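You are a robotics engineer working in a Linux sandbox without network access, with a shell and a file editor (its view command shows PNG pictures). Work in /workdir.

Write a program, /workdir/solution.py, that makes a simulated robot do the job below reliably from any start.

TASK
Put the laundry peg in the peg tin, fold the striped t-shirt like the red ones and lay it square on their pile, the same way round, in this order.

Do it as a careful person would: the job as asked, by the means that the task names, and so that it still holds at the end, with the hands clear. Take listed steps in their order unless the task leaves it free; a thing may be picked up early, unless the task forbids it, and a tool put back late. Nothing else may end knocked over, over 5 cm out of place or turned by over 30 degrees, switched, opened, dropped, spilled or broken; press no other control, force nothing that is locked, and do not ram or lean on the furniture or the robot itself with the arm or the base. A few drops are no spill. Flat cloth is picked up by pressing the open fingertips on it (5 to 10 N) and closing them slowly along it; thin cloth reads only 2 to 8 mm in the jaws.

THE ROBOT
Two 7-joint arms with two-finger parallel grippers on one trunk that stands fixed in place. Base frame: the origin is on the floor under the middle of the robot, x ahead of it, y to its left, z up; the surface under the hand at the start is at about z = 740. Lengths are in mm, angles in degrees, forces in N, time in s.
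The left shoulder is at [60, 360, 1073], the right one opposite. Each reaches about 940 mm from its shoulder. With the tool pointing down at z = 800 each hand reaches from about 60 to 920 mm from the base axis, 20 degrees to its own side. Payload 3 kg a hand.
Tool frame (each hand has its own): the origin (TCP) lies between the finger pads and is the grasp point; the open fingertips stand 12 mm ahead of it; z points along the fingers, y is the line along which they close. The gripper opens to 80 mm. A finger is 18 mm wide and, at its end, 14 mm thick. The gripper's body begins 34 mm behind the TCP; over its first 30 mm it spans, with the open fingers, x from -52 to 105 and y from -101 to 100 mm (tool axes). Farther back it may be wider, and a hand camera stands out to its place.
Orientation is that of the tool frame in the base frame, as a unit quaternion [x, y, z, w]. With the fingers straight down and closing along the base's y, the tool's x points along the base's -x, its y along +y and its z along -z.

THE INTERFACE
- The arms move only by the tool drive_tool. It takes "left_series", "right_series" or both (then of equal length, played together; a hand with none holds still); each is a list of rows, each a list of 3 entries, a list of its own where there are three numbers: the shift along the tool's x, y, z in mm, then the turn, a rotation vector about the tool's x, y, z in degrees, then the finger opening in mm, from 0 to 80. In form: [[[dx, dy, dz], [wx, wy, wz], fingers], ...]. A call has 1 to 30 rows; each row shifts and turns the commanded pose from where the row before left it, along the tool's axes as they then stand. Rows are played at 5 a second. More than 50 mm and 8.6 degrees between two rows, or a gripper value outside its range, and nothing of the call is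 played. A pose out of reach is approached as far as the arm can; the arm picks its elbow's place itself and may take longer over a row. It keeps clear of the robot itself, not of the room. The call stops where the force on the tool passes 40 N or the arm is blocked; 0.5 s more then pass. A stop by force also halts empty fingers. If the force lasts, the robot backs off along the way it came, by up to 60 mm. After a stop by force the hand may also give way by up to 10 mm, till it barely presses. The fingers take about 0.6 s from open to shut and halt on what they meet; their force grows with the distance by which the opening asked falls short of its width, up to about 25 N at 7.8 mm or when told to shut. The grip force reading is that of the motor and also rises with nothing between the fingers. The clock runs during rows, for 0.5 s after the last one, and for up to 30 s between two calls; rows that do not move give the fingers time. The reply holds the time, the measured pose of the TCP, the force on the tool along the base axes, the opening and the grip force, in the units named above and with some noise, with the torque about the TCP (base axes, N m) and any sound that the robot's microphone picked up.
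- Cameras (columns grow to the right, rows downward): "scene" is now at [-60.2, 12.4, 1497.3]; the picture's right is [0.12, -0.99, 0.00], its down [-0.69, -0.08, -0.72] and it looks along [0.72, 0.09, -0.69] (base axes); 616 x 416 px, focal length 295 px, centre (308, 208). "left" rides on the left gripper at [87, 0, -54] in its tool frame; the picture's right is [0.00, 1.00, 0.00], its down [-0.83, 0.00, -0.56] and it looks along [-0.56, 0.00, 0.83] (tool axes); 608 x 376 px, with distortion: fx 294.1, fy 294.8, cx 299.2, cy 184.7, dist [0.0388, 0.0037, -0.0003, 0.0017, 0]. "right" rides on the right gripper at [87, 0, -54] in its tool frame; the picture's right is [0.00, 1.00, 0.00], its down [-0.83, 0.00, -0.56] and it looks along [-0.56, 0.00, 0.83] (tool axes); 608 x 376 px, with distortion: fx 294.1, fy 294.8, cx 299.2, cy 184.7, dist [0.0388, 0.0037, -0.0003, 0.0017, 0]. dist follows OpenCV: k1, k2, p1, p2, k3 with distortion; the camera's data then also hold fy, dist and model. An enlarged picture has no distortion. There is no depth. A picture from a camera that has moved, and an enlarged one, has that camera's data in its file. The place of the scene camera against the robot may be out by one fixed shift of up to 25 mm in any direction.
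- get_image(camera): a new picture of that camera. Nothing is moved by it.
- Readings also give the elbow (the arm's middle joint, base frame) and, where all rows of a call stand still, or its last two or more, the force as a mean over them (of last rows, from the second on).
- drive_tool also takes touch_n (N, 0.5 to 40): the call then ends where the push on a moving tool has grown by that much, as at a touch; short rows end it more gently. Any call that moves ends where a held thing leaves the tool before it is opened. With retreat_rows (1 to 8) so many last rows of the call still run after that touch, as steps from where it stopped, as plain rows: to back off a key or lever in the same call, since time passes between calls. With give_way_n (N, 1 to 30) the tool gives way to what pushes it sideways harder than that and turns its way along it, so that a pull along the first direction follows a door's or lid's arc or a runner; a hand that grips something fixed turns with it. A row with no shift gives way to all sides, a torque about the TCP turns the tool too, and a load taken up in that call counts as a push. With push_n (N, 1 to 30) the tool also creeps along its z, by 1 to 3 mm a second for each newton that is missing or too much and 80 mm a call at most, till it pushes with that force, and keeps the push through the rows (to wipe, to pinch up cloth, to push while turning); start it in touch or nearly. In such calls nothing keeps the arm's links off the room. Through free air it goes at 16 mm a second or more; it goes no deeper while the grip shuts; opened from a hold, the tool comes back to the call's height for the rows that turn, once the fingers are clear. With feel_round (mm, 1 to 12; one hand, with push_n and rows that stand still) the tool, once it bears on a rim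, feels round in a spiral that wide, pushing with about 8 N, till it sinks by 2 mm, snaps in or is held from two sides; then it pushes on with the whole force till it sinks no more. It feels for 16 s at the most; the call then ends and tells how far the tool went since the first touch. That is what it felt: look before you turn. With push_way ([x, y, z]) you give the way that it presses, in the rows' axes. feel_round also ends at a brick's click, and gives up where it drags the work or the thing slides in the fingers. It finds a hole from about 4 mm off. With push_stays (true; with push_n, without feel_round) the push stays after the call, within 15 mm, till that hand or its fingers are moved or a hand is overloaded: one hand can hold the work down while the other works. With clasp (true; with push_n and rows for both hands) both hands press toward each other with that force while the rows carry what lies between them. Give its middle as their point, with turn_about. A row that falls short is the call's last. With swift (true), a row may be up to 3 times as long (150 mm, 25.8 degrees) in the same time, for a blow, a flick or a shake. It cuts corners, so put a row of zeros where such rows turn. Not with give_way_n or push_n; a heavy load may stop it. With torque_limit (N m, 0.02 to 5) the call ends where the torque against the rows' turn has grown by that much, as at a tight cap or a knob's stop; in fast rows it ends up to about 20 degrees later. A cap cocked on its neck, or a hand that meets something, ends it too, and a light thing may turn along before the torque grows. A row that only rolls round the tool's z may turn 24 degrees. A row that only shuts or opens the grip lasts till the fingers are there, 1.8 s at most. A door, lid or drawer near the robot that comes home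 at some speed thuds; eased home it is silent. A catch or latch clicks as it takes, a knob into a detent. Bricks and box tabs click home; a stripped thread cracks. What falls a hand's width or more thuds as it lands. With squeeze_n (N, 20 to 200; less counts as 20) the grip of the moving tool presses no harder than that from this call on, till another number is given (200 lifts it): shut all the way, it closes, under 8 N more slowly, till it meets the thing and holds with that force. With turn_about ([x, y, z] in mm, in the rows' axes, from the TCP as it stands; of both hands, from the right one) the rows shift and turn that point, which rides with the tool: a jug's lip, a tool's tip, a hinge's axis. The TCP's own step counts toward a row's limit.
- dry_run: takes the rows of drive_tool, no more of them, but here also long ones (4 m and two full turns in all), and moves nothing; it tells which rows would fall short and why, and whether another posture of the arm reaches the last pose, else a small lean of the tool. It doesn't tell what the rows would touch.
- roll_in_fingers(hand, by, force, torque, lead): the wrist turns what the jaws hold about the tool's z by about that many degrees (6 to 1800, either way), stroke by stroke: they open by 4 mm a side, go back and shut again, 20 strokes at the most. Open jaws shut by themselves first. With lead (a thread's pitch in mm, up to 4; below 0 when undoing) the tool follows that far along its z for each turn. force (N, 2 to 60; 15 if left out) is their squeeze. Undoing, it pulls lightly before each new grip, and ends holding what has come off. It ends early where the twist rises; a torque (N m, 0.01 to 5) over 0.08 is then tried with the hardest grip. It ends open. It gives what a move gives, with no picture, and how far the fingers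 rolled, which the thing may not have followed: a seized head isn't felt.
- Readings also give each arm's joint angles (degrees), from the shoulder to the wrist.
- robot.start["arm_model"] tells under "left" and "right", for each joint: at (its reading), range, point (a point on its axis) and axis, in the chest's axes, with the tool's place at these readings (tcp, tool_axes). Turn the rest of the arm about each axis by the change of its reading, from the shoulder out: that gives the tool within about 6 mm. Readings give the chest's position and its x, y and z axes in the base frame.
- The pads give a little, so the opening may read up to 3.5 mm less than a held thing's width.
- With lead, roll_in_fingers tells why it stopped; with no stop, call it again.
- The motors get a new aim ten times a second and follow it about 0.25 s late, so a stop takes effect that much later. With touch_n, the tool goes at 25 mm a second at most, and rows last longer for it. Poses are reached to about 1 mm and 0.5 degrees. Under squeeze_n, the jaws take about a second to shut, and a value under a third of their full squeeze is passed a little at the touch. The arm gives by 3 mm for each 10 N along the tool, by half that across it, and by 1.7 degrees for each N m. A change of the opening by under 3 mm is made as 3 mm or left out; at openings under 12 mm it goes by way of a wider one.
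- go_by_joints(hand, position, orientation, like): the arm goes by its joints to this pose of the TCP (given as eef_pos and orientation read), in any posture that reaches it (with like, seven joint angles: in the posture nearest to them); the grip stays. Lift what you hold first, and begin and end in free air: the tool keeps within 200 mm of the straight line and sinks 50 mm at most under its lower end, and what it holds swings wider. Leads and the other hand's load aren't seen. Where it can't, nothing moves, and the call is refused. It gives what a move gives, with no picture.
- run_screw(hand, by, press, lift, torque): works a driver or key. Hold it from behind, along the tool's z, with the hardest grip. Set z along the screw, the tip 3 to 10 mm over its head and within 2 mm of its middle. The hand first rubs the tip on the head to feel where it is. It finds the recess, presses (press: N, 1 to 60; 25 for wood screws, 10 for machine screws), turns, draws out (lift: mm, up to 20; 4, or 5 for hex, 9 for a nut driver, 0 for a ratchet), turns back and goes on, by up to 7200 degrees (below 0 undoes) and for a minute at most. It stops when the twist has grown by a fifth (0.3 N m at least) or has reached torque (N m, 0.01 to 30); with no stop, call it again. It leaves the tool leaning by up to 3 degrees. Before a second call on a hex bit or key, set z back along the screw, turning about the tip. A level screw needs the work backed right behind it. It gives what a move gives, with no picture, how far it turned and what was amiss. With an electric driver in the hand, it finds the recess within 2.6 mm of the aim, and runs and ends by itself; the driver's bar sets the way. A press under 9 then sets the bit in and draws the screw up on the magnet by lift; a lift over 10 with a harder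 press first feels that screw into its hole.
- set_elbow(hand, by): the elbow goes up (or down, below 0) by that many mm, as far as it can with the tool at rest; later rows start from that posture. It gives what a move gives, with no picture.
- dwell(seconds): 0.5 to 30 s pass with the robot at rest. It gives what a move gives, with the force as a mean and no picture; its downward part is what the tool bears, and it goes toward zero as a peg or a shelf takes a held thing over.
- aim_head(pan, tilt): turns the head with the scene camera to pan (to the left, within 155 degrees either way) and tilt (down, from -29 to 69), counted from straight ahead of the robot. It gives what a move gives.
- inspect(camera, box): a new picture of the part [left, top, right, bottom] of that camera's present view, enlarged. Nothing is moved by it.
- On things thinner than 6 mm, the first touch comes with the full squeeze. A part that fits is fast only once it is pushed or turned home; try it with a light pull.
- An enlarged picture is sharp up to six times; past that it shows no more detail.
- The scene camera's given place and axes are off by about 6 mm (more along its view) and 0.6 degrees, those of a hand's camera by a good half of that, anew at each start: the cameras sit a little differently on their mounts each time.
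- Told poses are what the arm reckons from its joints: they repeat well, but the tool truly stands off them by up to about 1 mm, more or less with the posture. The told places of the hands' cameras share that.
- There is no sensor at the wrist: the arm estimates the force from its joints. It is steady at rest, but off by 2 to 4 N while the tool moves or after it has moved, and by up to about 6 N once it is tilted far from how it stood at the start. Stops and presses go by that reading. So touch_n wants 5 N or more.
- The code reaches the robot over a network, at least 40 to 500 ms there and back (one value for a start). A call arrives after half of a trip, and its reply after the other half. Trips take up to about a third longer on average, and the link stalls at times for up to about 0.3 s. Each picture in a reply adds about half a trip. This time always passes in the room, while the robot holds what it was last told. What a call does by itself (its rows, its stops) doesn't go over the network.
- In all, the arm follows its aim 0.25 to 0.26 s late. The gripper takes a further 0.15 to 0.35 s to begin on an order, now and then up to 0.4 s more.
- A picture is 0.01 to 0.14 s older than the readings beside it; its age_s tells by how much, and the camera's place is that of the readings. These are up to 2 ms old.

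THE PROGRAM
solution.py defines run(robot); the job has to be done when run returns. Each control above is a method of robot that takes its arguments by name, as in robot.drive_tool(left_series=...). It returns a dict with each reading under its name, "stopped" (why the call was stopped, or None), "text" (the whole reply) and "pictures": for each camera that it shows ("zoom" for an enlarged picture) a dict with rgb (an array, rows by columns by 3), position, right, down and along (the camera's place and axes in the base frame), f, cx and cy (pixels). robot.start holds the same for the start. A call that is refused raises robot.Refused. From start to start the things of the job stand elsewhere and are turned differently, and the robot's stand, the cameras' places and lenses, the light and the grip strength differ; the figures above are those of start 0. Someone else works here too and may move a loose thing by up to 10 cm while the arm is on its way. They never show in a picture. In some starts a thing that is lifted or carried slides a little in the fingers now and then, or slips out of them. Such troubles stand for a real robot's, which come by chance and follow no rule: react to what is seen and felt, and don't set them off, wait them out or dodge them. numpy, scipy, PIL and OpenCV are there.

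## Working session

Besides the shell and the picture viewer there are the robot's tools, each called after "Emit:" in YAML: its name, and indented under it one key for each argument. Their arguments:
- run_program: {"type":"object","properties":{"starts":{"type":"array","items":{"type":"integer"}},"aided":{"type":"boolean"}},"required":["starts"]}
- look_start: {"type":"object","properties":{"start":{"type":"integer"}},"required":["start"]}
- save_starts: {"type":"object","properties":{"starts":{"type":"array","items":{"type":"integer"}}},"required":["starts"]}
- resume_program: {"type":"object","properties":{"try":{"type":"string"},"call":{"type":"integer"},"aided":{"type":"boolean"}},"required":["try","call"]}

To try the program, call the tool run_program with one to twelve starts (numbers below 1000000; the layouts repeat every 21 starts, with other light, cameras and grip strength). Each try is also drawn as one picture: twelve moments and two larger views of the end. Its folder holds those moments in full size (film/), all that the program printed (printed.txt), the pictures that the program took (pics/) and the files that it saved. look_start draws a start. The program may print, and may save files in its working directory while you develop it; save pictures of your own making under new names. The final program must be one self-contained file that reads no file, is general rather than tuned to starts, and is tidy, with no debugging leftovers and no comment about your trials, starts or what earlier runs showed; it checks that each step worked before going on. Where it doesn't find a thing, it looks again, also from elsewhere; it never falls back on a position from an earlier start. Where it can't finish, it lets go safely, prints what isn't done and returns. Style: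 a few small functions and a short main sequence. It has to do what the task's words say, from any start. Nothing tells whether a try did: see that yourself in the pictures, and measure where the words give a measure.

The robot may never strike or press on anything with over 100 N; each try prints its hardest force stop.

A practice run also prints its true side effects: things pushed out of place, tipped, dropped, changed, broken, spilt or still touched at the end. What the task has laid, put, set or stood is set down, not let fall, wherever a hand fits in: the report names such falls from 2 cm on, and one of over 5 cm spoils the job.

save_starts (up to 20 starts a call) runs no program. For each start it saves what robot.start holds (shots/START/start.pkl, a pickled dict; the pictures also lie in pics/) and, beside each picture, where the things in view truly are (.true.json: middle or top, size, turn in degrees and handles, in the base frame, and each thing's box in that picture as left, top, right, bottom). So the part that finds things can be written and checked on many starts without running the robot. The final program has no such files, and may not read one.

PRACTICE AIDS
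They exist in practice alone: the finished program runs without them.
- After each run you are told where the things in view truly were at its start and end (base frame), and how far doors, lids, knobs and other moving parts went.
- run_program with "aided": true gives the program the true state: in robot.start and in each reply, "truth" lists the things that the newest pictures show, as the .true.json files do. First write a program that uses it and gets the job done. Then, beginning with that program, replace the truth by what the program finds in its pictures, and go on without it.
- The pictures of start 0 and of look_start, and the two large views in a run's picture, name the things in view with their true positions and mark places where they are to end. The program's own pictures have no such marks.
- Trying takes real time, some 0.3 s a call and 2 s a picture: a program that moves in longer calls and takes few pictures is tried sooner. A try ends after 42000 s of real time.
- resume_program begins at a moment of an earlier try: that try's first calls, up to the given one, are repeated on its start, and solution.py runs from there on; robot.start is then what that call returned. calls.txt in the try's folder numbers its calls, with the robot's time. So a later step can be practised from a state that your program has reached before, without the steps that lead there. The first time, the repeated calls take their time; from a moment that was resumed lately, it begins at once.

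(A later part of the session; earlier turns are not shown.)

```bash
cd /workdir; diff src_028/d_job.py src/d_job.py | head -400
```

```text
203c203
<     """Take the shirt by the corner that sticks out at its near left."""
---
>     """Take the shirt by the corner that sticks out at its near left. Plain cloth, near the collar, is for the left hand."""
206,207c206,209
<     tip = farthest_tip(view.points(view.shirt(clear_of_tin & (view.x > table.edge))), way(120), 36)
<     hand = 'right' if np.linalg.norm(tip - shoulder('right')[:2]) < 805 else 'left'
---
>     mask = view.shirt(clear_of_tin & (view.x > table.edge))
>     tip = farthest_tip(view.points(mask), way(120), 36)
>     hand = 'left' if abs(view.at(view.stripes(mask), tip)) < 0.5 else 'right'
>     hand = hand if np.linalg.norm(tip - shoulder(hand)[:2]) < 805 else OTHER[hand]
259,260c261,262
< def sleeve_hand(hang):
<     """The hand that has the sleeve, if the shirt hangs by a sleeve and the hem corner on the same side."""
---
> def hangs_by_one_side(hang):
>     """Whether the left hand has a sleeve, and the right one the hem corner on the same side."""
263,265c265
<     if parts[0] != parts[1] and sides[0] == sides[1] and all(near):
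<         return 'left' if parts[0] == 'sleeve' else 'right'
<     return None
---
>     return hang.misfit < MISFIT and parts == tuple(PARTS.values()) and sides[0] == sides[1] and all(near)
277c277,279
<                 cost = worse + (gap if kept == 'hem' else 30 + 3 * gap) + 150 * (part == kept or side != kept_side)
---
>                 diagonal = int(side != kept_side)
>                 changes_left = 2 if part == kept else diagonal if kept == PARTS[keeper] else 4 - diagonal
>                 cost = worse + (gap if kept == 'hem' else 30 + 3 * gap) + 150 * changes_left
318c320
<                 if hang.misfit < MISFIT and sleeve_hand(hang):
---
>                 if hangs_by_one_side(hang):
342a345
>     pose gives the hands' aims for their places, in the air or once the edge is down.
355,356c358,360
<     """Fold the side that is held at these (u, v) over onto the shirt. The far sleeve lands on the near one."""
<     inward, turn = -side * lie.axes[0], wrap(lie.angle - 90, 180)
---
>     """Fold the near (-1) or far (1) side, held at these (u, v), onto the shirt. The far sleeve lands on the near one."""
>     inward, turn = -side * lie.axes[0], lie.angle - 90
>     creases = {'left': CREASE, 'right': CREASE - 7 * (side > 0)}          # the hem end spreads when it is carried
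361,363c365,367
<     fold_over(arms, {hand: lie.place([side * CREASE, v]) for hand, (_, v) in grips.items()},
<               {hand: (u - CREASE) * inward for hand, (u, _) in grips.items()},
<               {hand: 27 if side == lie.far and v > LENGTH / 2 else 14 for hand, (_, v) in grips.items()}, pose)
---
>     fold_over(arms, {hand: lie.place([side * creases[hand], v]) for hand, (_, v) in grips.items()},
>               {hand: (u - creases[hand]) * inward for hand, (u, _) in grips.items()},
>               {'left': 27 if side > 0 else 14, 'right': 14}, pose)
371,372d374
<     sleeve = sleeve_hand(hang)
<     side, hem = SIDE[sleeve], OTHER[sleeve]
374,378c376,380
<          for hand, part in ((hem, 'hem'), (sleeve, 'sleeve'))}
<     run = np.sqrt((span_of(arms) - 14) ** 2 - (u[sleeve] - u[hem]) ** 2)
<     grips = {hem: (u[hem], GRIPS['hem'][1]), sleeve: (u[sleeve], GRIPS['hem'][1] + run)}
<     y = table.free_middle(18 * side - 62) - side * LENGTH / 2
<     far = min(farthest_x(hand, y + side * v, 895) for hand, (_, v) in grips.items())
---
>          for hand, part in PARTS.items()}
>     run = np.sqrt((span_of(arms) - 14) ** 2 - (u['left'] - u['right']) ** 2)
>     grips = {'left': (u['left'], GRIPS['hem'][1] + run), 'right': (u['right'], GRIPS['hem'][1])}
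>     y = table.free_middle(-44) - LENGTH / 2
>     far = min(farthest_x(hand, y + v, 895) for hand, (_, v) in grips.items())
380,381c382,383
<             farthest_x(sleeve, y + side * GRIPS['sleeve'][1], 832) - GRIPS['sleeve'][0] - JAW / 2)
<     lie, paths = Lie((x, y), 90 * side), {}
---
>             farthest_x('left', y + GRIPS['sleeve'][1], 832) - GRIPS['sleeve'][0] - JAW / 2)
>     lie, paths = Lie((x, y), 90), {}
383c385
<         end = np.append(lie.place([-lie.far * (u - 6), v]), TABLE + TIPS + 20)
---
>         end = np.append(lie.place([6 - u, v]), TABLE + TIPS + 20)
387c389
<     fold_side(arms, lie, grips, -lie.far)
---
>     fold_side(arms, lie, grips, -1)
391,395c393,396
< def pinch_far_side(arms, table, points, lies):
<     """Take the far edge by the sleeve and by the hem. Returns the part that each hand has."""
<     sleeve = 'left' if lies['sleeve'].axes[1, 1] > 0 else 'right'
<     parts, aims, inward = {sleeve: 'sleeve', OTHER[sleeve]: 'hem'}, {}, {}
<     for hand, part in parts.items():
---
> def pinch_far_side(arms, table, points, lies, to_fold):
>     """Take the far edge by the sleeve and by the hem. To fold the sleeve, take it nearer to its tip."""
>     aims, inward = {}, {}
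>     for hand, part in PARTS.items():
397c398
<         u, v = (GRIPS[part] + [JAW / 2, 0]) * [lie.far, 1]
---
>         u, v = GRIPS[part] + [JAW / 2, 0]
399,400c400,401
<             own = lie.own(points)
<             v = min(v + 4, own[np.abs(own[:, 0] - u) < 5, 1].max(initial=v) - 15)
---
>             own, u = lie.own(points), u + 20 * to_fold
>             v = min(v + 4, own[np.abs(own[:, 0] - u) < 5, 1].max(initial=v - 20 * to_fold) - 15)
402,403c403,404
<         aims[hand] = on_table(hand, [min(x, farthest_x(hand, y, 835)), y], facing(hand) + wrap(lie.angle - 90, 180))
<         inward[hand] = -lie.far * lie.axes[0]
---
>         aims[hand] = on_table(hand, [min(x, farthest_x(hand, y, 835)), y], facing(hand) + lie.angle - 90)
>         inward[hand] = -lie.axes[0]
405d405
<     return parts
408,411c408,411
< def lies_true(lie, lies):
<     """Whether the far corners are where the near crease says they should be."""
<     hem, sleeve = (lie.own(lies[part].place(corner * [lie.far, 1])) * [lie.far, 1] - corner for part, corner in CORNERS.items())
<     return np.all(np.abs(hem) < [30, 35]) and np.all(np.abs(sleeve + [9, 10]) < [36, 50])
---
> def lies_true(points, lie, lies):
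>     """Whether the far corners and the collar are where the near crease says they should be."""
>     hem, sleeve = (lie.own(lies[part].place(corner)) - corner for part, corner in CORNERS.items())
>     return np.all(np.abs([*hem, *(sleeve + [9, 10]), neck_offset(lie.own(points))]) < [30, 35, 36, 50, 22])
415c415,416
<     """Turn the shirt over till it lies flat on its front, and fold both sides in. Returns the collar's heading."""
---
>     """Turn the shirt over till it lies flat on its front, and fold both sides in."""
>     uneven = 0
426c427,429
<             if flat < 0.22:
---
>             uneven += int(flat < 0.6) + 2 * int(flat < 0.22)
>             if uneven > 2:              # it is twisted in itself: let it hang from one corner again
>                 uneven = 0
429,433c432,436
<             parts = pinch_far_side(arms, table, points, lies)
<             if exact and hang.front and flat > 0.55 and crooked < 16 and lies_true(lie, lies):
<                 grips = {hand: (abs(lie.own(arms.now(hand).place[:2])[0]), 1.025 * GRIPS[part][1] - 4) for hand, part in parts.items()}
<                 fold_side(arms, lie, grips, lie.far)
<                 return lie.angle
---
>             ready = exact and hang.front and flat > 0.6 and crooked < 16 and lies_true(points, lie, lies)
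>             pinch_far_side(arms, table, points, lies, ready)
>             if ready:
>                 return fold_side(arms, lie, {hand: (lie.own(arms.now(hand).place[:2])[0], 1.025 * GRIPS[part][1] - 4)
>                                              for hand, part in PARTS.items()}, 1)
438c441
< def pinch_right_end(arms, table, points, box, far, inset, height):
---
> def pinch_right_end(arms, table, points, box, far, pose, inset, height):
440c443
<     lie, spots = Lie(box.centre, 90 + wrap(box.angle - 90, 180)), {}
---
>     lie, spots = Lie(box.centre, box.angle), {}
447c450
<     aims = side_by_side(far, {hand: np.append(spot - opening / 2 * lie.axes[1], TABLE + TIPS) for hand, spot in spots.items()})
---
>     aims = pose({hand: np.append(spot - opening / 2 * lie.axes[1], TABLE + TIPS) for hand, spot in spots.items()})
449c452
<     arms.travel({hand: raised(aim._replace(place=aim.place + [0, 130 * SIDE[hand], 0]), 130) for hand, aim in aims.items()})
---
>     arms.travel({hand: [aside(table, hand), Aim(aim.place + [0, 130 * SIDE[hand], 130], aim.turn)] for hand, aim in aims.items()})
454,455c457,458
< def fold_in_half(arms, table, angle):
<     """Fold the right half of the strip onto the left one. Returns whether the collar half is then on top."""
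---
> def fold_in_half(arms, table):
>     """Fold the hem half of the strip onto the collar half."""
458,459c461,462
<     strip = outline_of(points, angle)
<     if strip.length < 385 or abs(strip.width - FOLDED[1]) > 30:
---
>     strip = outline_of(points, 90)
>     if strip.length < 385 or abs(strip.width - FOLDED[1]) > 25 or bulge(points, strip) > 18:
461,463c464,465
<     collar_on_top, leftward = way(angle)[1] < 0, way(90 + wrap(strip.angle - 90, 180))
<     spots = pinch_right_end(arms, table, points, strip, 'right', 30, 13)
<     crease = strip.centre + (strip.length / 2 - (FOLDED[0] + 2 if collar_on_top else FOLDED[0] - 16)) * way(strip.angle)
---
>     spots, leftward = pinch_right_end(arms, table, points, strip, 'right', side_by_side, 30, 13), way(strip.angle)
>     crease = strip.centre + (strip.length / 2 - FOLDED[0] + 21) * leftward          # it will roll out a little when lifted
465,471c467,468
< 
<     def pose(places, _):
<         aims, share = side_by_side('right', places), np.clip((places['left'][1] + 40) / 130, 0, 1)
<         dodge = tilt(-20 * share, 90) * tilt(5 * share, 0)          # the left wrist makes way for the right forearm
<         return {**aims, 'left': aims['left']._replace(turn=dodge * aims['left'].turn)}
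<     fold_over(arms, {hand: spots[hand] + reaches[hand] for hand in SIDE}, reaches, dict.fromkeys(SIDE, 22), pose)
<     return collar_on_top
---
>     fold_over(arms, {hand: spots[hand] + reaches[hand] for hand in SIDE}, reaches, dict.fromkeys(SIDE, 22),
>               lambda places, _: side_by_side(places))
498,500c495,497
< def slide(arms, start, end, top, force):
<     """Press the right hand's open fingertips on what is this high at most, and draw it from one aim to the other."""
<     arms.travel({'right': [raised(start, top + z, 80) for z in (100, 30, 4)]})
---
> def slide(arms, start, end):
>     """Press the right hand's open fingertips on the pile, and draw it from one aim to the other."""
>     arms.travel({'right': [raised(start, PILE_TOP - TABLE + z, 80) for z in (100, 30, 4)]})
502,503c499,500
<         arms.move({'right': [arms.now('right')] * 5}, push_n=min(force, 9))
<         if arms.readings['right_contact_force'][2] > min(force, 9) / 2:
---
>         arms.move({'right': [arms.now('right')] * 5}, push_n=9)
>         if arms.readings['right_contact_force'][2] > 4.5:
505,506c502,503
<     arms.move({'right': [arms.now('right')] * 3}, push_n=force)
<     arms.move({'right': raised(end, arms.now('right').place[2] - end.place[2])}, step=force - 2, push_n=force)
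---
>     arms.move({'right': [arms.now('right')] * 3}, push_n=16)
>     arms.move({'right': raised(end, arms.now('right').place[2] - end.place[2])}, step=14, push_n=16)
513c510
<         slide(arms, on_table('right', pile.centre, yaw), on_table('right', spot, 10), PILE_TOP - TABLE, 16)
---
>         slide(arms, on_table('right', pile.centre, yaw), on_table('right', spot, 10))
567c564
< def carry_to_pile(arms, table, points, collar_on_top):
---
> def carry_to_pile(arms, table, points):
570,571c567,568
<     far, inset = 'right' if collar_on_top == (abs(wrap(pile.angle)) < 90) else 'left', 26
<     spots = pinch_right_end(arms, table, points, packet, far, inset, 19)
---
>     far, inset = 'left' if abs(wrap(pile.angle)) < 90 else 'right', 26
>     spots = pinch_right_end(arms, table, points, packet, far, lambda places: along_crease(far, places), inset, 19)
573,574c570,571
<     end = pile.centre + (inset - 4 - packet.length / 2) * way(pile.angle)
<     across, hang = wrap(pile.angle, 180) + 90 * SIDE[far], packet.length - inset
---
>     end, hang = pile.centre + (inset - 13 - packet.length / 2) * way(pile.angle), packet.length - inset
>     top, turn = end + (hang + 35) * way(pile.angle), wrap(pile.angle + 90 - axis)
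576,587c573,583
<     def aims(middle, axis, z):
<         return side_by_side(far, {hand: np.append(middle + half * way(axis), z + TIPS)
<                                   for hand, half in ((far, APART / 2), (OTHER[far], -APART / 2))})
< 
<     def over(run, up, lean=0, opening=None):
<         return {hand: Aim(aim.place, tilt(lean, pile.angle) * aim.turn, opening)
<                 for hand, aim in aims(end + run * way(pile.angle), across, PILE_TOP + up).items()}
<     top, turn = end + (hang + 25) * way(pile.angle), wrap(across - axis)
<     arms.carry(in_turn(aims(start + [0, 30], axis, TABLE + 100), aims(start + [0, 30], axis + 0.25 * turn, TABLE + 195),
<                        aims(0.75 * start + 0.25 * top, axis + 0.55 * turn, PILE_TOP + hang + 25),
<                        over(hang + 25, hang + 22)), step=30, rest=3)
<     arms.carry(in_turn(over(hang - 8, hang - 25), over(hang / 2, hang / 2 - 8), over(35, 36, 12), over(0, 18, 20)), step=28)
---
>     def aims(middle, turned, z, lean=0, opening=None):
>         half = APART / 2 * way(axis + turned * turn)
>         places = {far: np.append(middle + half, z + TIPS), OTHER[far]: np.append(middle - half, z + TIPS)}
>         return along_crease(far, places, lean, opening)
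> 
>     def over(run, up, lean, opening=None):
>         return aims(end + run * way(pile.angle), 1, PILE_TOP + up, lean, opening)
>     arms.carry(in_turn(aims(start + [0, 30], 0, TABLE + 100), aims(start + [0, 30], 0.25, TABLE + 195),
>                        aims(0.75 * start + 0.25 * top, 0.55, PILE_TOP + hang + 30, 10), over(hang + 35, hang + 27, 30)),
>                step=30, rest=3)
>     arms.carry(in_turn(over(hang - 8, hang - 20, 28), over(hang / 2, hang / 2 - 8, 22), over(35, 36, 20), over(0, 18, 20)), step=28)
589c585
<     arms.move(in_turn(*[over(-9, 16, 20, gap)] * 3, over(-24, 60, 20), over(-30, 130)), step=35)
---
>     arms.move(in_turn(*[over(-9, 17, 20, gap)] * 3, over(-24, 60, 20), over(-30, 130, 0)), step=35)
594c590
< def lay_on_pile(arms, table, collar_on_top):
---
> def lay_on_pile(arms, table):
596,597c592,594
<     packet = outline_of(view.points(view.shirt()), 90)
<     if abs(packet.length - FOLDED[0]) > 35 or abs(packet.width - FOLDED[1]) > 35:
---
>     points = view.points(view.shirt())
>     packet = outline_of(points, 90)
>     if abs(packet.length - FOLDED[0] + 12) > 30 or abs(packet.width - FOLDED[1]) > 27 or bulge(points, packet) > 20:
602c599
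<     carry_to_pile(arms, table, view.points(view.shirt()), collar_on_top)
---
>     carry_to_pile(arms, table, view.points(view.shirt()))
605a603
>     """The points that the folded shirt covers."""
607c605,614
<     return outline_of(view.points(view.footprint(view.shirt(), 12)), table.pile.angle)
---
>     return view.points(view.footprint(view.shirt(), 12))
> 
> 
> def tuck_in(arms, lie, side, row, edge, line):
>     """Push one side of the folded shirt from this edge back to the line, with the fingertips just above the pile."""
>     def aim(u, up=0):
>         return Aim(np.append(lie.place([side * (u + 9), row]), PILE_TOP + TIPS + 3 + up), upright(wrap(lie.angle, 180) + 90), 30)
>     arms.travel({'right': [aim(edge + 18, 120), aim(edge + 18, 20)]})
>     arms.move({'right': [aim(edge + 18), aim(line - 13), aim(line - 13), aim(edge + 15)]}, step=14)      # it springs back
>     arms.travel({'right': aim(edge + 15, 120)})
611,615c618,623
<     """Slide the folded shirt under the fingertips till its edges are over the pile's. Returns whether they are."""
<     pile, packet = table.pile, packet_on_pile(arms, table)
<     for _ in range(2):
<         shift, turn = pile.centre - packet.centre, np.clip(wrap(pile.angle - packet.angle), -8, 8)
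<         if overhang(packet, pile) < 15 or not 7 < np.linalg.norm(shift) + abs(turn) < 70:
---
>     """Tuck in what sticks out at the folded shirt's sides. Returns whether it then lies square on the pile."""
>     lie = Lie(table.pile.centre, table.pile.angle)
>     points = packet_on_pile(arms, table)
>     for _ in range(5):
>         side, row, edge, line = sticking_out(lie.own(points))
>         if not 8 < edge - line < 45:
617,620c625,628
<         spot, yaw = packet.centre + 20 * unit(shift), wrap(pile.angle, 180)
<         slide(arms, on_table('right', spot, yaw), on_table('right', spot + shift, yaw + turn), 74, 7)
<         packet = packet_on_pile(arms, table)
<     return overhang(packet, pile) < 27
---
>         tuck_in(arms, lie, side, row, edge, line)
>         points = packet_on_pile(arms, table)
>     packet = outline_of(points, lie.angle)
>     return overhang(packet, table.pile) < 26 and bulge(points, packet) < 15
630,631c638,639
<     done = False
<     while not done and not arms.late():
---
>     done = covered = False
>     while not done and not arms.late(400 if covered else 100):
633c641
<             if table.home and covers_pile(arms, table):
---
>             if covered:
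636c644,646
<             lay_on_pile(arms, table, fold_in_half(arms, table, fold_sides(arms, table)))
---
>             fold_sides(arms, table)
>             fold_in_half(arms, table)
>             lay_on_pile(arms, table)
640a651
>         covered = done or covers_pile(arms, table)
642c653
<         push_pile_home(arms, table, done or covers_pile(arms, table))
---
>         push_pile_home(arms, table, covered)
```

```bash
cd /workdir; cat dev/wrap.py; cat dev/names.py; cat dev/t_far.py; cat dev/t_slip.py; cat dev/t_exp.py; ls runs | tail -40
```

```text
# ================= development logging =================
import os, time, pickle, functools, traceback
_LOG = open('log.txt', 'w'); _T0 = time.time(); _S = {'n': 0, 'calls': 0, 't': 0.0, 'truth': None, 'depth': 0}
START = int(os.getcwd().split('start')[-1].split('_')[0]) if 'start' in os.getcwd() else 0
class TimeUp(BaseException): pass
def _f(x):
    if isinstance(x, (Arms, Table, View)): return '.'
    if isinstance(x, Hang): return f'Hang(span {x.span:.0f} mis {x.misfit:.2f} {x.ends.round().astype(int).tolist()} depth {x.depth:.0f} front {x.front})'
    if isinstance(x, Lie): return f'Lie({_f(x.origin)},{x.angle:.1f})'
    if isinstance(x, Aim): return f'Aim({_f(x.place)})'
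    if isinstance(x, np.ndarray): return str(np.round(x.astype(float), 1).tolist()) if x.size < 9 else '[..]'
    if isinstance(x, (float, np.floating)): return f'{x:.2f}'
    if isinstance(x, (tuple, list)): return '(' + ','.join(map(_f, x)) + ')'
    if isinstance(x, dict): return '{' + ','.join(f'{str(k)[0]}:{_f(v)}' for k, v in x.items()) + '}'
    return str(x)
def log(*a): print('  ' * _S['depth'] + ' '.join(map(_f, a)), file=_LOG, flush=True)
_call = Arms.call
def _logged_call(self, control, **kw):
    if _S['t'] > globals().get('LIMIT', 1e9) or time.time() - _T0 > globals().get('REAL', 1e9): raise TimeUp()
    r = _call(self, control, **kw); _S['calls'] += 1; _S['t'] = r.get('time_s', _S['t'])
    if control in ('get_image', 'inspect'):
        _S['truth'] = r.get('truth'); _S['pic'] = next(iter(r['pictures'].values()))
        for t in r.get('truth') or []:
            if t['name'].startswith('striped'): log('  truth', t['centre'], t.get('own_corners'), 'neck', t.get('neck'), 'open', t.get('lies_open'), 'top', t.get('top_z'), {k + ' ': v for k, v in t.items() if k not in ('name', 'centre', 'own_corners', 'neck', 'lies_open', 'top_z', 'box')})
    else:
        hs = [h for h in SIDE if h + '_series' in kw]
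        log(f"#{_S['calls']} t{r['time_s']} r{time.time() - _T0:.0f}", *[k for k in kw if 'series' not in k], *[f"{h[0].upper()}{np.round(r[h + '_eef_pos']).astype(int).tolist()} F{np.round(r[h + '_contact_force']).astype(int).tolist()} w{r[h + '_width']} g{r[h + '_grasp_force']:.0f} q{np.round(r[h + '_joint angles']).astype(int).tolist()}".replace(', ', ',') for h in hs], r['stopped'] or '')
    return r
Arms.call = _logged_call
_move = Arms.move
def _checked_move(self, paths, *a, **k):
    r = _move(self, paths, *a, **k)
    for h, p in paths.items():
        p = p if isinstance(p, Aim) else p[-1]; n = self.now(h)
        d, t = np.linalg.norm(p.place - n.place), np.degrees((p.turn.inv() * n.turn).magnitude())
        if not r and 'push_n' not in k and (d > 8 or t > 5): log('SHORT', h, round(d), round(t), p.place, self.readings.get('text', '').partition('as far as the arm can:')[2].split('\n')[0][:160])
    return r
Arms.move = _checked_move
_vinit = View.__init__
def _logged_view(self, picture, *a, **k):
    _S['n'] += 1; self.n = _S['n']; name = f"v{_S['n']:02d}_{_S.get('where', '')}"; self.name = name
    pickle.dump((picture, a, k, _S['truth']), open(name + '.pkl', 'wb')); log('  view', name)
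    _vinit(self, picture, *a, **k)
    cv2.imwrite(name + '.png', self.rgb[::-1, ::-1, ::-1])
View.__init__ = _logged_view
def _traced(name, where=True):
    fn = globals()[name]
    @functools.wraps(fn)
    def g(*a, **k):
        old = _S.get('where', '')
        if where: log('>', name, *a); _S['where'] = name; _S['depth'] += 1
        try: r = fn(*a, **k)
        except Trouble as e: log('! ', name, e); raise
        finally:
            if where: _S['depth'] -= 1; _S['where'] = old
        if r is not None: log('<', name, r)
        return r
    globals()[name] = g
for _n in TRACE_STEPS.split():
    if _n in globals(): _traced(_n)
for _n in TRACE_VALUES.split():
    if _n in globals(): _traced(_n, False)
_run = run
def run(robot):
    try: (globals().get('dev_run') or _run)(robot)
    except TimeUp: log('TIME UP'); print('TIME UP')
    except Exception: log(traceback.format_exc()); print(traceback.format_exc()[-600:])
    print('sim time', _S['t'])

TRACE_STEPS = '''put_peg_in_tin pick_peg set_peg_down peg_in_tin bring_peg_to_tin move_shirt pinch_corner take_far_corner hang_taut regrip lay_across fold_side pinch_far_side fold_sides fold_in_half find_pile lay_on_pile let_go pinch_right_end draw_pile make_room slide square_up packet_on_pile push_pile push_pile_home carry_to_pile lies_square covers_pile tuck_in'''
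TRACE_VALUES = '''find_peg free_spot find_box find_edge flatness outline_of next_grip bulge near_crease overhang lies_true collar_heading neck_offset sticking_out'''
import sys,glob,re,numpy as np
for d in sorted(glob.glob(sys.argv[1])):
    L=open(d+'/log.txt').read().split('\n')
    for i,l in enumerate(L):
        if '> fold_side' in l and re.search(r'\} 1(\.00)?$',l.strip()) and 'lay_across' not in ''.join(L[i-3:i]):
            m=re.search(r'Lie\(\[([-\d.]+), ([-\d.]+)\],([-\d.]+)\)',l); o=np.array([float(m[1]),float(m[2])]); a=np.radians(float(m[3]))
            if a<0: continue
            ax=np.array([[np.sin(a),-np.cos(a)],[np.cos(a),np.sin(a)]])
            def pos(s): return {h:(ax@(np.array([int(x),int(y)])-o)).round().astype(int).tolist()+[int(z)] for h,x,y,z in re.findall(r'([LR])\[(-?\d+),(-?\d+),(\d+)\]',s)}
            pin=[s for s in L[i-6:i] if 'push_n' in s]
            P={}; [P.update(pos(s)) for s in pin]
            land=L[i+1]; Q=pos(land)
            w=re.findall(r' w([\d.]+) g(\d+)',land); F=re.findall(r'F(\[[^]]*\])',land)
            out=next((s for s in L[i:i+12] if 'outline_of' in s),'')
            try: print(d[5:],'pinch',P,'land',Q,'span %.0f -> %.0f'%tuple(np.linalg.norm(np.subtract(X['L'],X['R'])) for X in (P,Q)),w,F,out.split('],')[-1])
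            except KeyError: pass
import sys,glob,re,numpy as np
rows=[]
for d in sorted(glob.glob('runs/028_start*')+glob.glob('runs/034_start*')):
    L=[l.strip() for l in open(d+'/log.txt')]; last=''; 
    gmax=max(int(g) for g in re.findall(r' g(\d+)',' '.join(L)))
    for i,l in enumerate(L):
        m=re.match(r'> (take_far_corner|regrip|pinch_far_side)',l)
        if m: last=m[1]
        if l.startswith('> hang_taut'):
            calls=[]; j=i+1
            while j<len(L) and not re.match(r'(<|!) +hang_taut',L[j]): 
                if L[j].startswith('#'): calls.append(L[j])
                j+=1
            if j>=len(L) or not calls: continue
            P=lambda s:[(np.array([int(x),int(y),int(z)]),[int(a) for a in F.split(',')],float(w),int(g)) for x,y,z,F,w,g in re.findall(r'[LR]\[(-?\d+),(-?\d+),(\d+)\] F\[([^]]*)\] w([\d.]+) g(\d+)',s)]
            a,b=P(calls[0]),P(calls[-1]); slip=L[j].startswith('!') and 'not in view' not in L[j]
            rows.append((d[5:],last,slip,len(calls),round(np.linalg.norm(b[0][0]-b[1][0])),[(x[2],x[3]) for x in a],[(x[2],x[3]) for x in b],[x[1][1] for x in b],gmax))
for r in rows:
    if r[2]: print(*r)
for k in('take_far_corner','regrip','pinch_far_side'):
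    for lo,hi in((0,26),(26,33),(33,99)):
        R=[r for r in rows if r[1]==k and lo<=r[8]<hi]; print(k,lo,hi,len(R),sum(r[2] for r in R))
print('ok spans',sorted(r[4] for r in rows if not r[2] and r[4]>440))
import glob,re,numpy as np,cv2
seen={}
for f in sorted(glob.glob('/workdir/shots/*/pics/000_*.png'))+sorted(glob.glob('/workdir/runs/*/pics/000_*.png')):
    n=int(re.search(r'(?:shots/|start)(\d+)',f)[1]); cam=f.split('_')[-1][:-4]
    if cam not in('scene','left','right') or (n,cam) in seen: continue
    im=cv2.imread(f)[...,::-1].astype(float); b=np.log(im+4); red,blue=b[...,0]-b[...,1],b[...,2]-b[...,1]
    w=(blue<-0.4)&(red<0.33)&(im[...,1]>np.percentile(im[...,1],40))
    if w.sum()<2000: continue
    seen[n,cam]=(np.median(im[w],0),np.median(red[w]),np.median(blue[w]),np.mean(im[w][:,0]>250))
for cam in('scene','left','right'):
    S=sorted([(v[0][1],n,v) for (n,c),v in seen.items() if c==cam],key=lambda x:x[0])
    print(cam,len(S),'G pct',np.percentile([s[0] for s in S],[0,10,50,90,100]),'red',np.round(np.percentile([s[2][1] for s in S],[0,10,50,90,100]),2))
    for s in S[:3]+S[-8:]: print('  ',s[1],s[2][0],np.round(s[2][1:],2))
028_start71
028_start72
028_start73
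028_start74
028_start75
028_start77
028_start79
028_start82
028_start83
029_start0
029_start1
029_start10
029_start11
029_start2
029_start3
029_start4
029_start5
029_start6
029_start7
029_start8
029_start9
030_start0
030_start1
030_start2
030_start3
031_start63
032_start63
033_start63
034_start100
034_start101
034_start85
034_start86
034_start88
034_start89
034_start90
034_start91
034_start92
034_start96
034_start97
034_start99
```

```bash
cd /workdir; python3 dev/t_far.py 'runs/028_*'; python3 dev/t_far.py 'runs/034_*'; python3 dev/t_slip.py | head -40
```

```text
028_start63 pinch {'L': [172, 340, 757], 'R': [141, 34, 755]} land {'L': [28, 353, 780], 'R': [50, 14, 766]} span 308 -> 340 [('3.1', '9'), ('2.9', '31')] ['[-1,0,0]', '[0,-1,0]'] 423.35,187.80,88.82)
028_start66 pinch {'L': [162, 301, 756], 'R': [121, 18, 755]} land {'L': [40, 353, 780], 'R': [68, 16, 767]} span 286 -> 338 [('3.5', '24'), ('2.5', '24')] ['[0,-3,-2]', '[0,4,-1]'] 399.60,182.01,92.19)
028_start69 pinch {'L': [161, 345, 757], 'R': [135, 24, 755]} land {'L': [42, 353, 780], 'R': [55, 15, 767]} span 322 -> 338 [('2.2', '11'), ('2.1', '37')] ['[1,0,2]', '[1,0,0]'] 418.58,194.30,91.45)
028_start71 pinch {'L': [149, 313, 758], 'R': [130, 25, 755]} land {'L': [53, 353, 780], 'R': [60, 14, 767]} span 289 -> 339 [('3.1', '13'), ('2.3', '44')] ['[1,-1,0]', '[1,4,-3]'] 398.69,193.43,91.22)
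028_start72 pinch {'L': [150, 327, 755], 'R': [132, 33, 754]} land {'L': [50, 353, 778], 'R': [60, 13, 766]} span 295 -> 340 [('3.6', '8'), ('2.3', '34')] ['[1,-2,-1]', '[0,2,0]'] 408.79,187.38,91.19)
028_start73 pinch {'L': [179, 324, 756], 'R': [142, 10, 754]} land {'L': [21, 352, 780], 'R': [49, 14, 767]} span 316 -> 339 [('2.3', '15'), ('3.0', '33')] ['[1,1,0]', '[0,0,0]'] 425.78,179.83,89.58)
028_start74 pinch {'L': [156, 339, 754], 'R': [128, 32, 755]} land {'L': [44, 353, 778], 'R': [62, 13, 766]} span 308 -> 341 [('3.8', '34'), ('2.5', '34')] ['[1,1,-1]', '[0,0,-1]'] 418.58,186.00,90.00)
028_start77 pinch {'L': [182, 313, 757], 'R': [144, 16, 755]} land {'L': [19, 353, 780], 'R': [46, 14, 768]} span 299 -> 340 [('2.8', '26'), ('2.5', '26')] ['[-1,-1,0]', '[0,0,1]'] 415.68,179.46,91.51)
028_start82 pinch {'L': [178, 336, 756], 'R': [137, 14, 755]} land {'L': [23, 353, 781], 'R': [53, 15, 765]} span 325 -> 340 [('2.5', '9'), ('3.1', '30')] ['[0,0,1]', '[0,2,1]'] 433.06,182.71,87.80)
028_start83 pinch {'L': [159, 315, 756], 'R': [134, 23, 755]} land {'L': [42, 353, 778], 'R': [58, 15, 769]} span 293 -> 338 [('3.3', '8'), ('3.0', '25')] ['[0,0,0]', '[-2,-1,-2]'] 412.00,182.00,90.00)
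034_start100 pinch {'L': [200, 332, 758], 'R': [137, 26, 755]} land {'L': [2, 353, 782], 'R': [37, 15, 767]} span 312 -> 340 [('2.3', '38'), ('2.3', '39')] ['[-1,-5,1]', '[0,2,0]'] 416.00,160.00,90.00)
034_start85 pinch {'L': [198, 305, 758], 'R': [144, 26, 755]} land {'L': [3, 351, 781], 'R': [30, 14, 766]} span 284 -> 338 [('2.5', '24'), ('2.2', '24')] ['[2,-4,1]', '[-1,4,-1]'] 400.95,162.58,95.44)
034_start85 pinch {'L': [192, 324, 758], 'R': [134, 40, 756]} land {'L': [8, 352, 782], 'R': [41, 16, 766]} span 290 -> 338 [('3.4', '24'), ('1.9', '24')] ['[1,-5,2]', '[-1,5,-1]'] 414.56,163.57,92.25)
034_start86 pinch {'L': [196, 298, 758], 'R': [134, 29, 753]} land {'L': [6, 354, 780], 'R': [41, 14, 766]} span 276 -> 342 [('2.6', '40'), ('2.6', '40')] ['[0,-1,1]', '[-3,3,-2]'] 408.60,167.60,93.69)
034_start86 pinch {'L': [185, 291, 758], 'R': [113, 15, 753]} land {'L': [15, 354, 780], 'R': [62, 14, 764]} span 285 -> 344 [('2.2', '40'), ('2.2', '40')] ['[-2,0,-1]', '[-2,4,-2]'] 403.58,177.98,90.35)
034_start88 pinch {'L': [188, 325, 759], 'R': [132, 12, 754]} land {'L': [14, 354, 780], 'R': [45, 15, 770]} span 318 -> 341 [('3.0', '17'), ('2.3', '41')] ['[0,0,0]', '[0,0,2]'] 420.57,178.65,90.33)
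034_start89 pinch {'L': [160, 300, 757], 'R': [115, 19, 755]} land {'L': [42, 352, 779], 'R': [61, 17, 766]} span 285 -> 336 [('2.9', '28'), ('2.6', '38')] ['[1,-5,0]', '[-1,6,0]'] 418.92,172.47,91.56)
034_start90 pinch {'L': [168, 295, 757], 'R': [129, 33, 755]} land {'L': [32, 351, 781], 'R': [48, 17, 767]} span 265 -> 335 [('4.1', '24'), ('2.7', '24')] ['[2,-7,-1]', '[-1,6,2]'] 388.75,152.52,97.59)
034_start91 pinch {'L': [177, 298, 758], 'R': [143, 34, 754]} land {'L': [23, 352, 781], 'R': [34, 16, 767]} span 266 -> 336 [('2.6', '32'), ('2.0', '31')] ['[0,-3,1]', '[0,3,1]'] 410.19,172.14,96.87)
034_start92 pinch {'L': [181, 295, 759], 'R': [131, 16, 755]} land {'L': [21, 352, 782], 'R': [44, 14, 767]} span 283 -> 339 [('2.3', '32'), ('2.5', '32')] ['[0,-3,1]', '[0,1,2]'] 393.19,164.55,94.65)
034_start96 pinch {'L': [183, 329, 757], 'R': [142, 45, 755]} land {'L': [18, 353, 780], 'R': [34, 15, 767]} span 287 -> 339 [('2.7', '28'), ('2.5', '28')] ['[1,-1,0]', '[-1,2,1]'] 415.92,161.78,91.29)
034_start96 pinch {'L': [168, 302, 758], 'R': [141, 33, 755]} land {'L': [33, 352, 781], 'R': [36, 16, 767]} span 270 -> 336 [('2.7', '5'), ('2.7', '28')] ['[1,-4,1]', '[0,4,0]'] 
034_start97 pinch {'L': [169, 326, 757], 'R': [138, 26, 754]} land {'L': [32, 354, 778], 'R': [38, 14, 766]} span 302 -> 340 [('3.3', '29'), ('2.4', '29')] ['[0,0,0]', '[2,0,1]'] 422.29,178.16,90.69)
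034_start99 pinch {'L': [188, 314, 757], 'R': [125, 29, 755]} land {'L': [10, 353, 779], 'R': [50, 13, 766]} span 292 -> 343 [('2.2', '8'), ('3.2', '22')] ['[1,-3,2]', '[-1,0,-1]'] 411.12,162.39,91.99)
028_start66 regrip True 2 407 [(3.7, 4), (2.5, 25)] [(0.0, 19), (2.5, 24)] [1, 1] 25
034_start101 take_far_corner True 2 530 [(4.8, 4), (2.6, 4)] [(4.8, 4), (0.0, 26)] [1, -2] 34
034_start85 regrip True 2 322 [(4.3, 4), (3.4, 25)] [(0.0, 19), (3.4, 24)] [-1, 0] 25
034_start85 regrip True 2 366 [(3.0, 24), (4.2, 3)] [(3.0, 24), (0.0, 19)] [-2, 1] 25
034_start85 regrip True 2 464 [(3.9, 4), (3.1, 24)] [(0.0, 19), (3.1, 24)] [-2, 1] 25
034_start85 regrip True 2 562 [(2.9, 24), (4.2, 2)] [(2.9, 24), (0.0, 18)] [-1, 1] 25
034_start89 regrip True 2 549 [(3.9, 5), (3.1, 14)] [(2.6, 0), (3.1, 14)] [0, 0] 39
034_start90 take_far_corner True 2 544 [(2.7, 24), (2.4, 5)] [(2.7, 24), (0.7, 0)] [0, -1] 25
034_start90 regrip True 2 404 [(5.1, 4), (3.4, 3)] [(4.8, 2), (0.0, 19)] [0, -2] 25
034_start90 regrip True 1 300 [(0.0, 19), (4.1, 24)] [(0.0, 19), (4.1, 24)] [0, -3] 25
034_start91 take_far_corner True 2 447 [(4.5, 31), (2.7, 6)] [(4.5, 32), (0.9, 0)] [0, 1] 32
034_start91 take_far_corner True 2 534 [(2.9, 31), (4.4, 3)] [(2.9, 31), (0.0, 24)] [-1, 0] 32
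034_start92 take_far_corner True 2 498 [(3.0, 32), (4.1, 4)] [(3.0, 32), (0.0, 25)] [0, 0] 33
034_start96 take_far_corner True 2 477 [(4.6, 4), (2.7, 19)] [(0.0, 23), (2.7, 19)] [1, 1] 29
034_start97 regrip True 2 329 [(3.9, 4), (2.4, 29)] [(0.0, 22), (2.4, 29)] [1, 2] 30
034_start99 regrip True 2 343 [(2.9, 9), (4.3, 2)] [(2.9, 8), (0.0, 16)] [1, 1] 22
034_start99 regrip True 2 495 [(4.1, 4), (4.5, 3)] [(0.0, 17), (4.3, 3)] [0, 0] 22
034_start99 take_far_corner True 2 554 [(5.0, 6), (4.1, 3)] [(4.7, 5), (0.0, 17)] [1, -1] 22
034_start99 take_far_corner True 2 560 [(4.7, 5), (4.0, 3)] [(4.7, 6), (0.0, 17)] [0, 0] 22
034_start99 take_far_corner True 2 560 [(4.5, 4), (4.1, 2)] [(4.5, 4), (0.0, 17)] [0, 0] 22
034_start99 take_far_corner True 2 551 [(4.5, 5), (4.1, 3)] [(4.3, 5), (0.0, 16)] [0, 0] 22
take_far_corner 0 26 24 5
take_far_corner 26 33 21 3
take_far_corner 33 99 42 2
regrip 0 26 20 9
regrip 26 33 21 1
regrip 33 99 46 1
pinch_far_side 0 26 15 0
pinch_far_side 26 33 24 0
pinch_far_side 33 99 52 0
ok spans [443, 443, 451, 452, 456, 461, 467, 467, 470, 473, 474, 474, 478, 479, 480, 480, 481, 482, 486, 490, 494, 495, 495, 498, 498, 499, 500, 501, 502, 503, 503, 504, 505, 506, 509, 510, 512, 513, 514, 515, 515, 517, 517, 521, 525, 525, 526, 526, 526, 527, 527, 528, 529, 531, 533, 535, 536, 536, 537, 539, 540, 543, 544, 548, 549, 551, 554, 556, 557]
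```

```bash
cd /workdir; grep -n "push_n\|hang_taut\|touch_n\|> regrip\|> take_far\|> pinch" runs/034_start99/log.txt | sed -e 's/ q\[[^]]*\]//g' | cut -c1-190 | sed -n 1,90p
```

```text
28:    #14 t16.1 r56 touch_n R[830,-243,756] F[-1,-1,0] w46.1 g0 
35:    #18 t24.4 r94 touch_n R[557,123,759] F[-1,-1,-1] w12.4 g21 stopped in row 1 (right hand): the force on the tool changed by as much as was asked; the commanded pose now lies on the row
51:    #27 t35.8 r129 touch_n L[562,130,756] F[2,0,0] w46.1 g0 
65:      #34 t45.4 r171 touch_n L[727,301,760] F[2,0,1] w12.4 g21 
83:  > pinch_corner . .
89:    #44 t59.4 r327 push_n R[652,5,759] F[0,-3,6] w0.0 g16 
92:    #47 t65.5 r553 push_n R[650,6,761] F[0,-2,7] w4.7 g21 
94:  > take_far_corner . . right
101:    #53 t78.5 r1099 push_n L[632,2,758] F[2,0,8] w4.3 g14 
102:  > hang_taut . .
104:    #55 t83.5 r1270 touch_n L[663,163,1211] F[1,-2,1] w4.3 g13 R[662,-215,1215] F[0,2,0] w4.3 g22 stopped in row 4 (right hand): the force on the tool changed by as much as was asked; th
106:      view v15_hang_taut
107:  < hang_taut Hang(span 378 mis 0.41 [[203, 322], [-152, 195]] depth 292 front False)
109:  > regrip . . Hang(span 378 mis 0.41 [[203, 322], [-152, 195]] depth 292 front False) left [157.7, 277.6] [-8.5, 17.8]
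116:    #62 t100.5 r1841 push_n R[606,-5,755] F[0,-3,8] w4.7 g5 
117:  > hang_taut . .
119:    #64 t106.2 r2205 touch_n L[662,150,1215] F[0,-3,0] w4.3 g13 R[662,-204,1211] F[0,2,0] w4.0 g3 stopped in row 6 (right hand): the force on the tool changed by as much as was asked; th
121:      view v17_hang_taut
122:  < hang_taut Hang(span 354 mis 0.20 [[160, 366], [166, 18]] depth 348 front True)
134:  > pinch_far_side . . [..] {h:Lie([568.2, -217.8],80.2),s:Lie([624.7, -291.4],98.9)} False
136:    #72 t124.5 r3033 push_n L[745,72,755] F[0,-1,7] w12.8 g0 R[705,-222,755] F[0,-1,7] w2.5 g21 
138:  > hang_taut . .
140:    #75 t131.4 r3247 touch_n L[661,166,1213] F[0,-3,0] w3.8 g6 R[661,-218,1212] F[-1,3,-2] w2.5 g21 stopped in row 6 (left hand): the force on the tool changed by as much as was asked; t
142:      view v19_hang_taut
143:  < hang_taut Hang(span 384 mis 0.20 [[197, 352], [166, -6]] depth 446 front False)
155:  > pinch_far_side . . [..] {h:Lie([604.1, -242.2],93.3),s:Lie([520.6, -207.1],75.2)} False
157:    #83 t149.6 r3626 push_n L[781,85,756] F[-1,0,8] w9.5 g1 R[741,-215,755] F[0,-1,7] w2.7 g21 
159:  > hang_taut . .
161:    #86 t156.4 r3829 touch_n L[662,164,1212] F[1,-4,0] w2.7 g21 R[662,-217,1212] F[0,3,-1] w2.7 g21 stopped in row 6 (left hand): the force on the tool changed by as much as was asked; t
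163:      view v21_hang_taut
164:  < hang_taut Hang(span 381 mis 0.18 [[205, 365], [166, -6]] depth 432 front True)
178:  > pinch_far_side . . [..] {h:Lie([591.8, -231.8],90.3),s:Lie([527.3, -208.2],77.5)} True
180:    #94 t175.1 r4264 push_n L[792,74,757] F[0,0,6] w2.2 g8 R[730,-211,755] F[1,1,5] w3.2 g21 
208:  > pinch_corner . .
214:    #109 t199.8 r4594 push_n R[540,162,756] F[1,-2,6] w4.0 g21 
216:  > take_far_corner . . right
223:    #115 t218.0 r5226 push_n L[682,54,755] F[0,0,7] w3.2 g10 
224:  > hang_taut . .
226:    #117 t224.5 r5419 touch_n L[661,220,1214] F[1,-3,0] w2.9 g9 R[662,-275,1214] F[0,2,-1] w3.8 g21 stopped in row 8 (left hand): the force on the tool changed by as much as was asked; t
228:      view v28_hang_taut
229:  < hang_taut Hang(span 495 mis 0.36 [[166, 6], [-99, 402]] depth 250 front False)
231:  > regrip . . Hang(span 495 mis 0.36 [[166, 6], [-99, 402]] depth 250 front False) left [181.9, 250.8] [-4.0, 18.7]
238:    #124 t242.3 r6004 push_n R[602,36,754] F[0,-2,7] w4.7 g4 
239:  > hang_taut . .
241:    #126 t247.5 r6173 touch_n L[662,145,1214] F[0,1,0] w2.9 g8 R[661,-198,1213] F[0,1,-1] w0.0 g16 stopped in row 4 (right hand): the held thing left the tool; the commanded pose is now 
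242:    !  hang_taut stopped in row 4 (right hand): the held thing left the tool; the commanded pose is now the measured one
244:  > take_far_corner . . left
251:    #133 t268.9 r6794 push_n R[646,-188,756] F[2,-1,7] w4.9 g5 
252:  > hang_taut . .
254:    #135 t274.9 r6953 touch_n L[662,252,1215] F[1,-4,0] w2.5 g8 R[663,-305,1215] F[0,4,-1] w4.5 g3 
256:      view v31_hang_taut
257:  < hang_taut Hang(span 557 mis 0.32 [[154, -6], [-242, 338]] depth 292 front False)
259:  > regrip . . Hang(span 557 mis 0.32 [[154, -6], [-242, 338]] depth 292 front False) right [227.1, 278.6] [2.3, 18.7]
266:    #142 t291.0 r7427 push_n L[618,15,755] F[-1,2,6] w4.3 g4 
267:  > hang_taut . .
269:    #144 t297.6 r7700 touch_n L[662,221,1213] F[1,0,0] w0.0 g17 R[662,-274,1215] F[1,0,-1] w4.3 g3 stopped in row 7 (left hand): the held thing left the tool; the commanded pose is now t
270:    !  hang_taut stopped in row 7 (left hand): the held thing left the tool; the commanded pose is now the measured one
272:  > take_far_corner . . right
279:    #151 t318.7 r8379 push_n L[646,131,754] F[1,-1,8] w5.0 g6 
280:  > hang_taut . .
282:    #153 t324.8 r8552 touch_n L[663,250,1214] F[1,1,0] w4.7 g5 R[662,-304,1215] F[0,-1,-1] w0.0 g17 stopped in row 6 (right hand): the force on the tool changed by as much as was asked; 
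283:    !  hang_taut it slipped out of the fingers
285:  > take_far_corner . . left
292:    #160 t345.6 r9052 push_n R[610,-189,755] F[1,-1,7] w4.1 g4 
293:  > hang_taut . .
295:    #162 t352.0 r9186 touch_n L[662,253,1214] F[1,0,0] w4.7 g6 R[662,-307,1214] F[0,0,0] w0.0 g17 stopped in row 6 (right hand): the held thing left the tool; the commanded pose is now t
296:    !  hang_taut stopped in row 6 (right hand): the held thing left the tool; the commanded pose is now the measured one
298:  > take_far_corner . . left
305:    #169 t371.9 r9718 push_n R[621,-188,754] F[1,0,8] w4.3 g3 
306:  > hang_taut . .
308:    #171 t377.9 r9835 touch_n L[662,253,1215] F[1,0,0] w4.5 g4 R[662,-307,1214] F[2,0,0] w0.0 g17 stopped in row 6 (right hand): the held thing left the tool; the commanded pose is now t
309:    !  hang_taut stopped in row 6 (right hand): the held thing left the tool; the commanded pose is now the measured one
311:  > take_far_corner . . left
318:    #178 t397.4 r10304 push_n R[620,-188,755] F[0,1,6] w4.3 g4 
319:  > hang_taut . .
321:    #180 t403.5 r10419 touch_n L[662,248,1214] F[0,0,0] w4.3 g5 R[662,-303,1215] F[1,0,0] w0.0 g16 stopped in row 6 (right hand): the force on the tool changed by as much as was asked; t
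322:    !  hang_taut it slipped out of the fingers
324:  > take_far_corner . . left
331:    #187 t420.8 r10796 push_n R[600,-190,756] F[1,-1,6] w3.4 g21 
332:  > hang_taut . .
334:    #189 t427.3 r10950 touch_n L[662,238,1215] F[0,-5,-1] w4.3 g5 R[662,-293,1214] F[1,3,-1] w3.2 g21 stopped in row 7 (right hand): the force on the tool changed by as much as was asked
336:      view v38_hang_taut
337:  < hang_taut Hang(span 531 mis 0.56 [[166, -6], [-155, 337]] depth 236 front False)
339:  > take_far_corner . . right
346:    #197 t449.1 r11408 push_n L[688,115,754] F[1,-1,7] w5.4 g3 
347:  > hang_taut . .
349:    #199 t456.3 r11530 touch_n L[661,236,1213] F[0,-3,0] w3.2 g21 R[662,-291,1215] F[0,2,-1] w3.2 g21 stopped in row 7 (right hand): the force on the tool changed by as much as was asked
351:      view v40_hang_taut
352:  < hang_taut Hang(span 527 mis 0.30 [[166, 0], [-140, 400]] depth 250 front False)
354:  > regrip . . Hang(span 527 mis 0.30 [[166, 0], [-140, 400]] depth 250 front False) right [284.4, 223.0] [6.4, 18.2]
```

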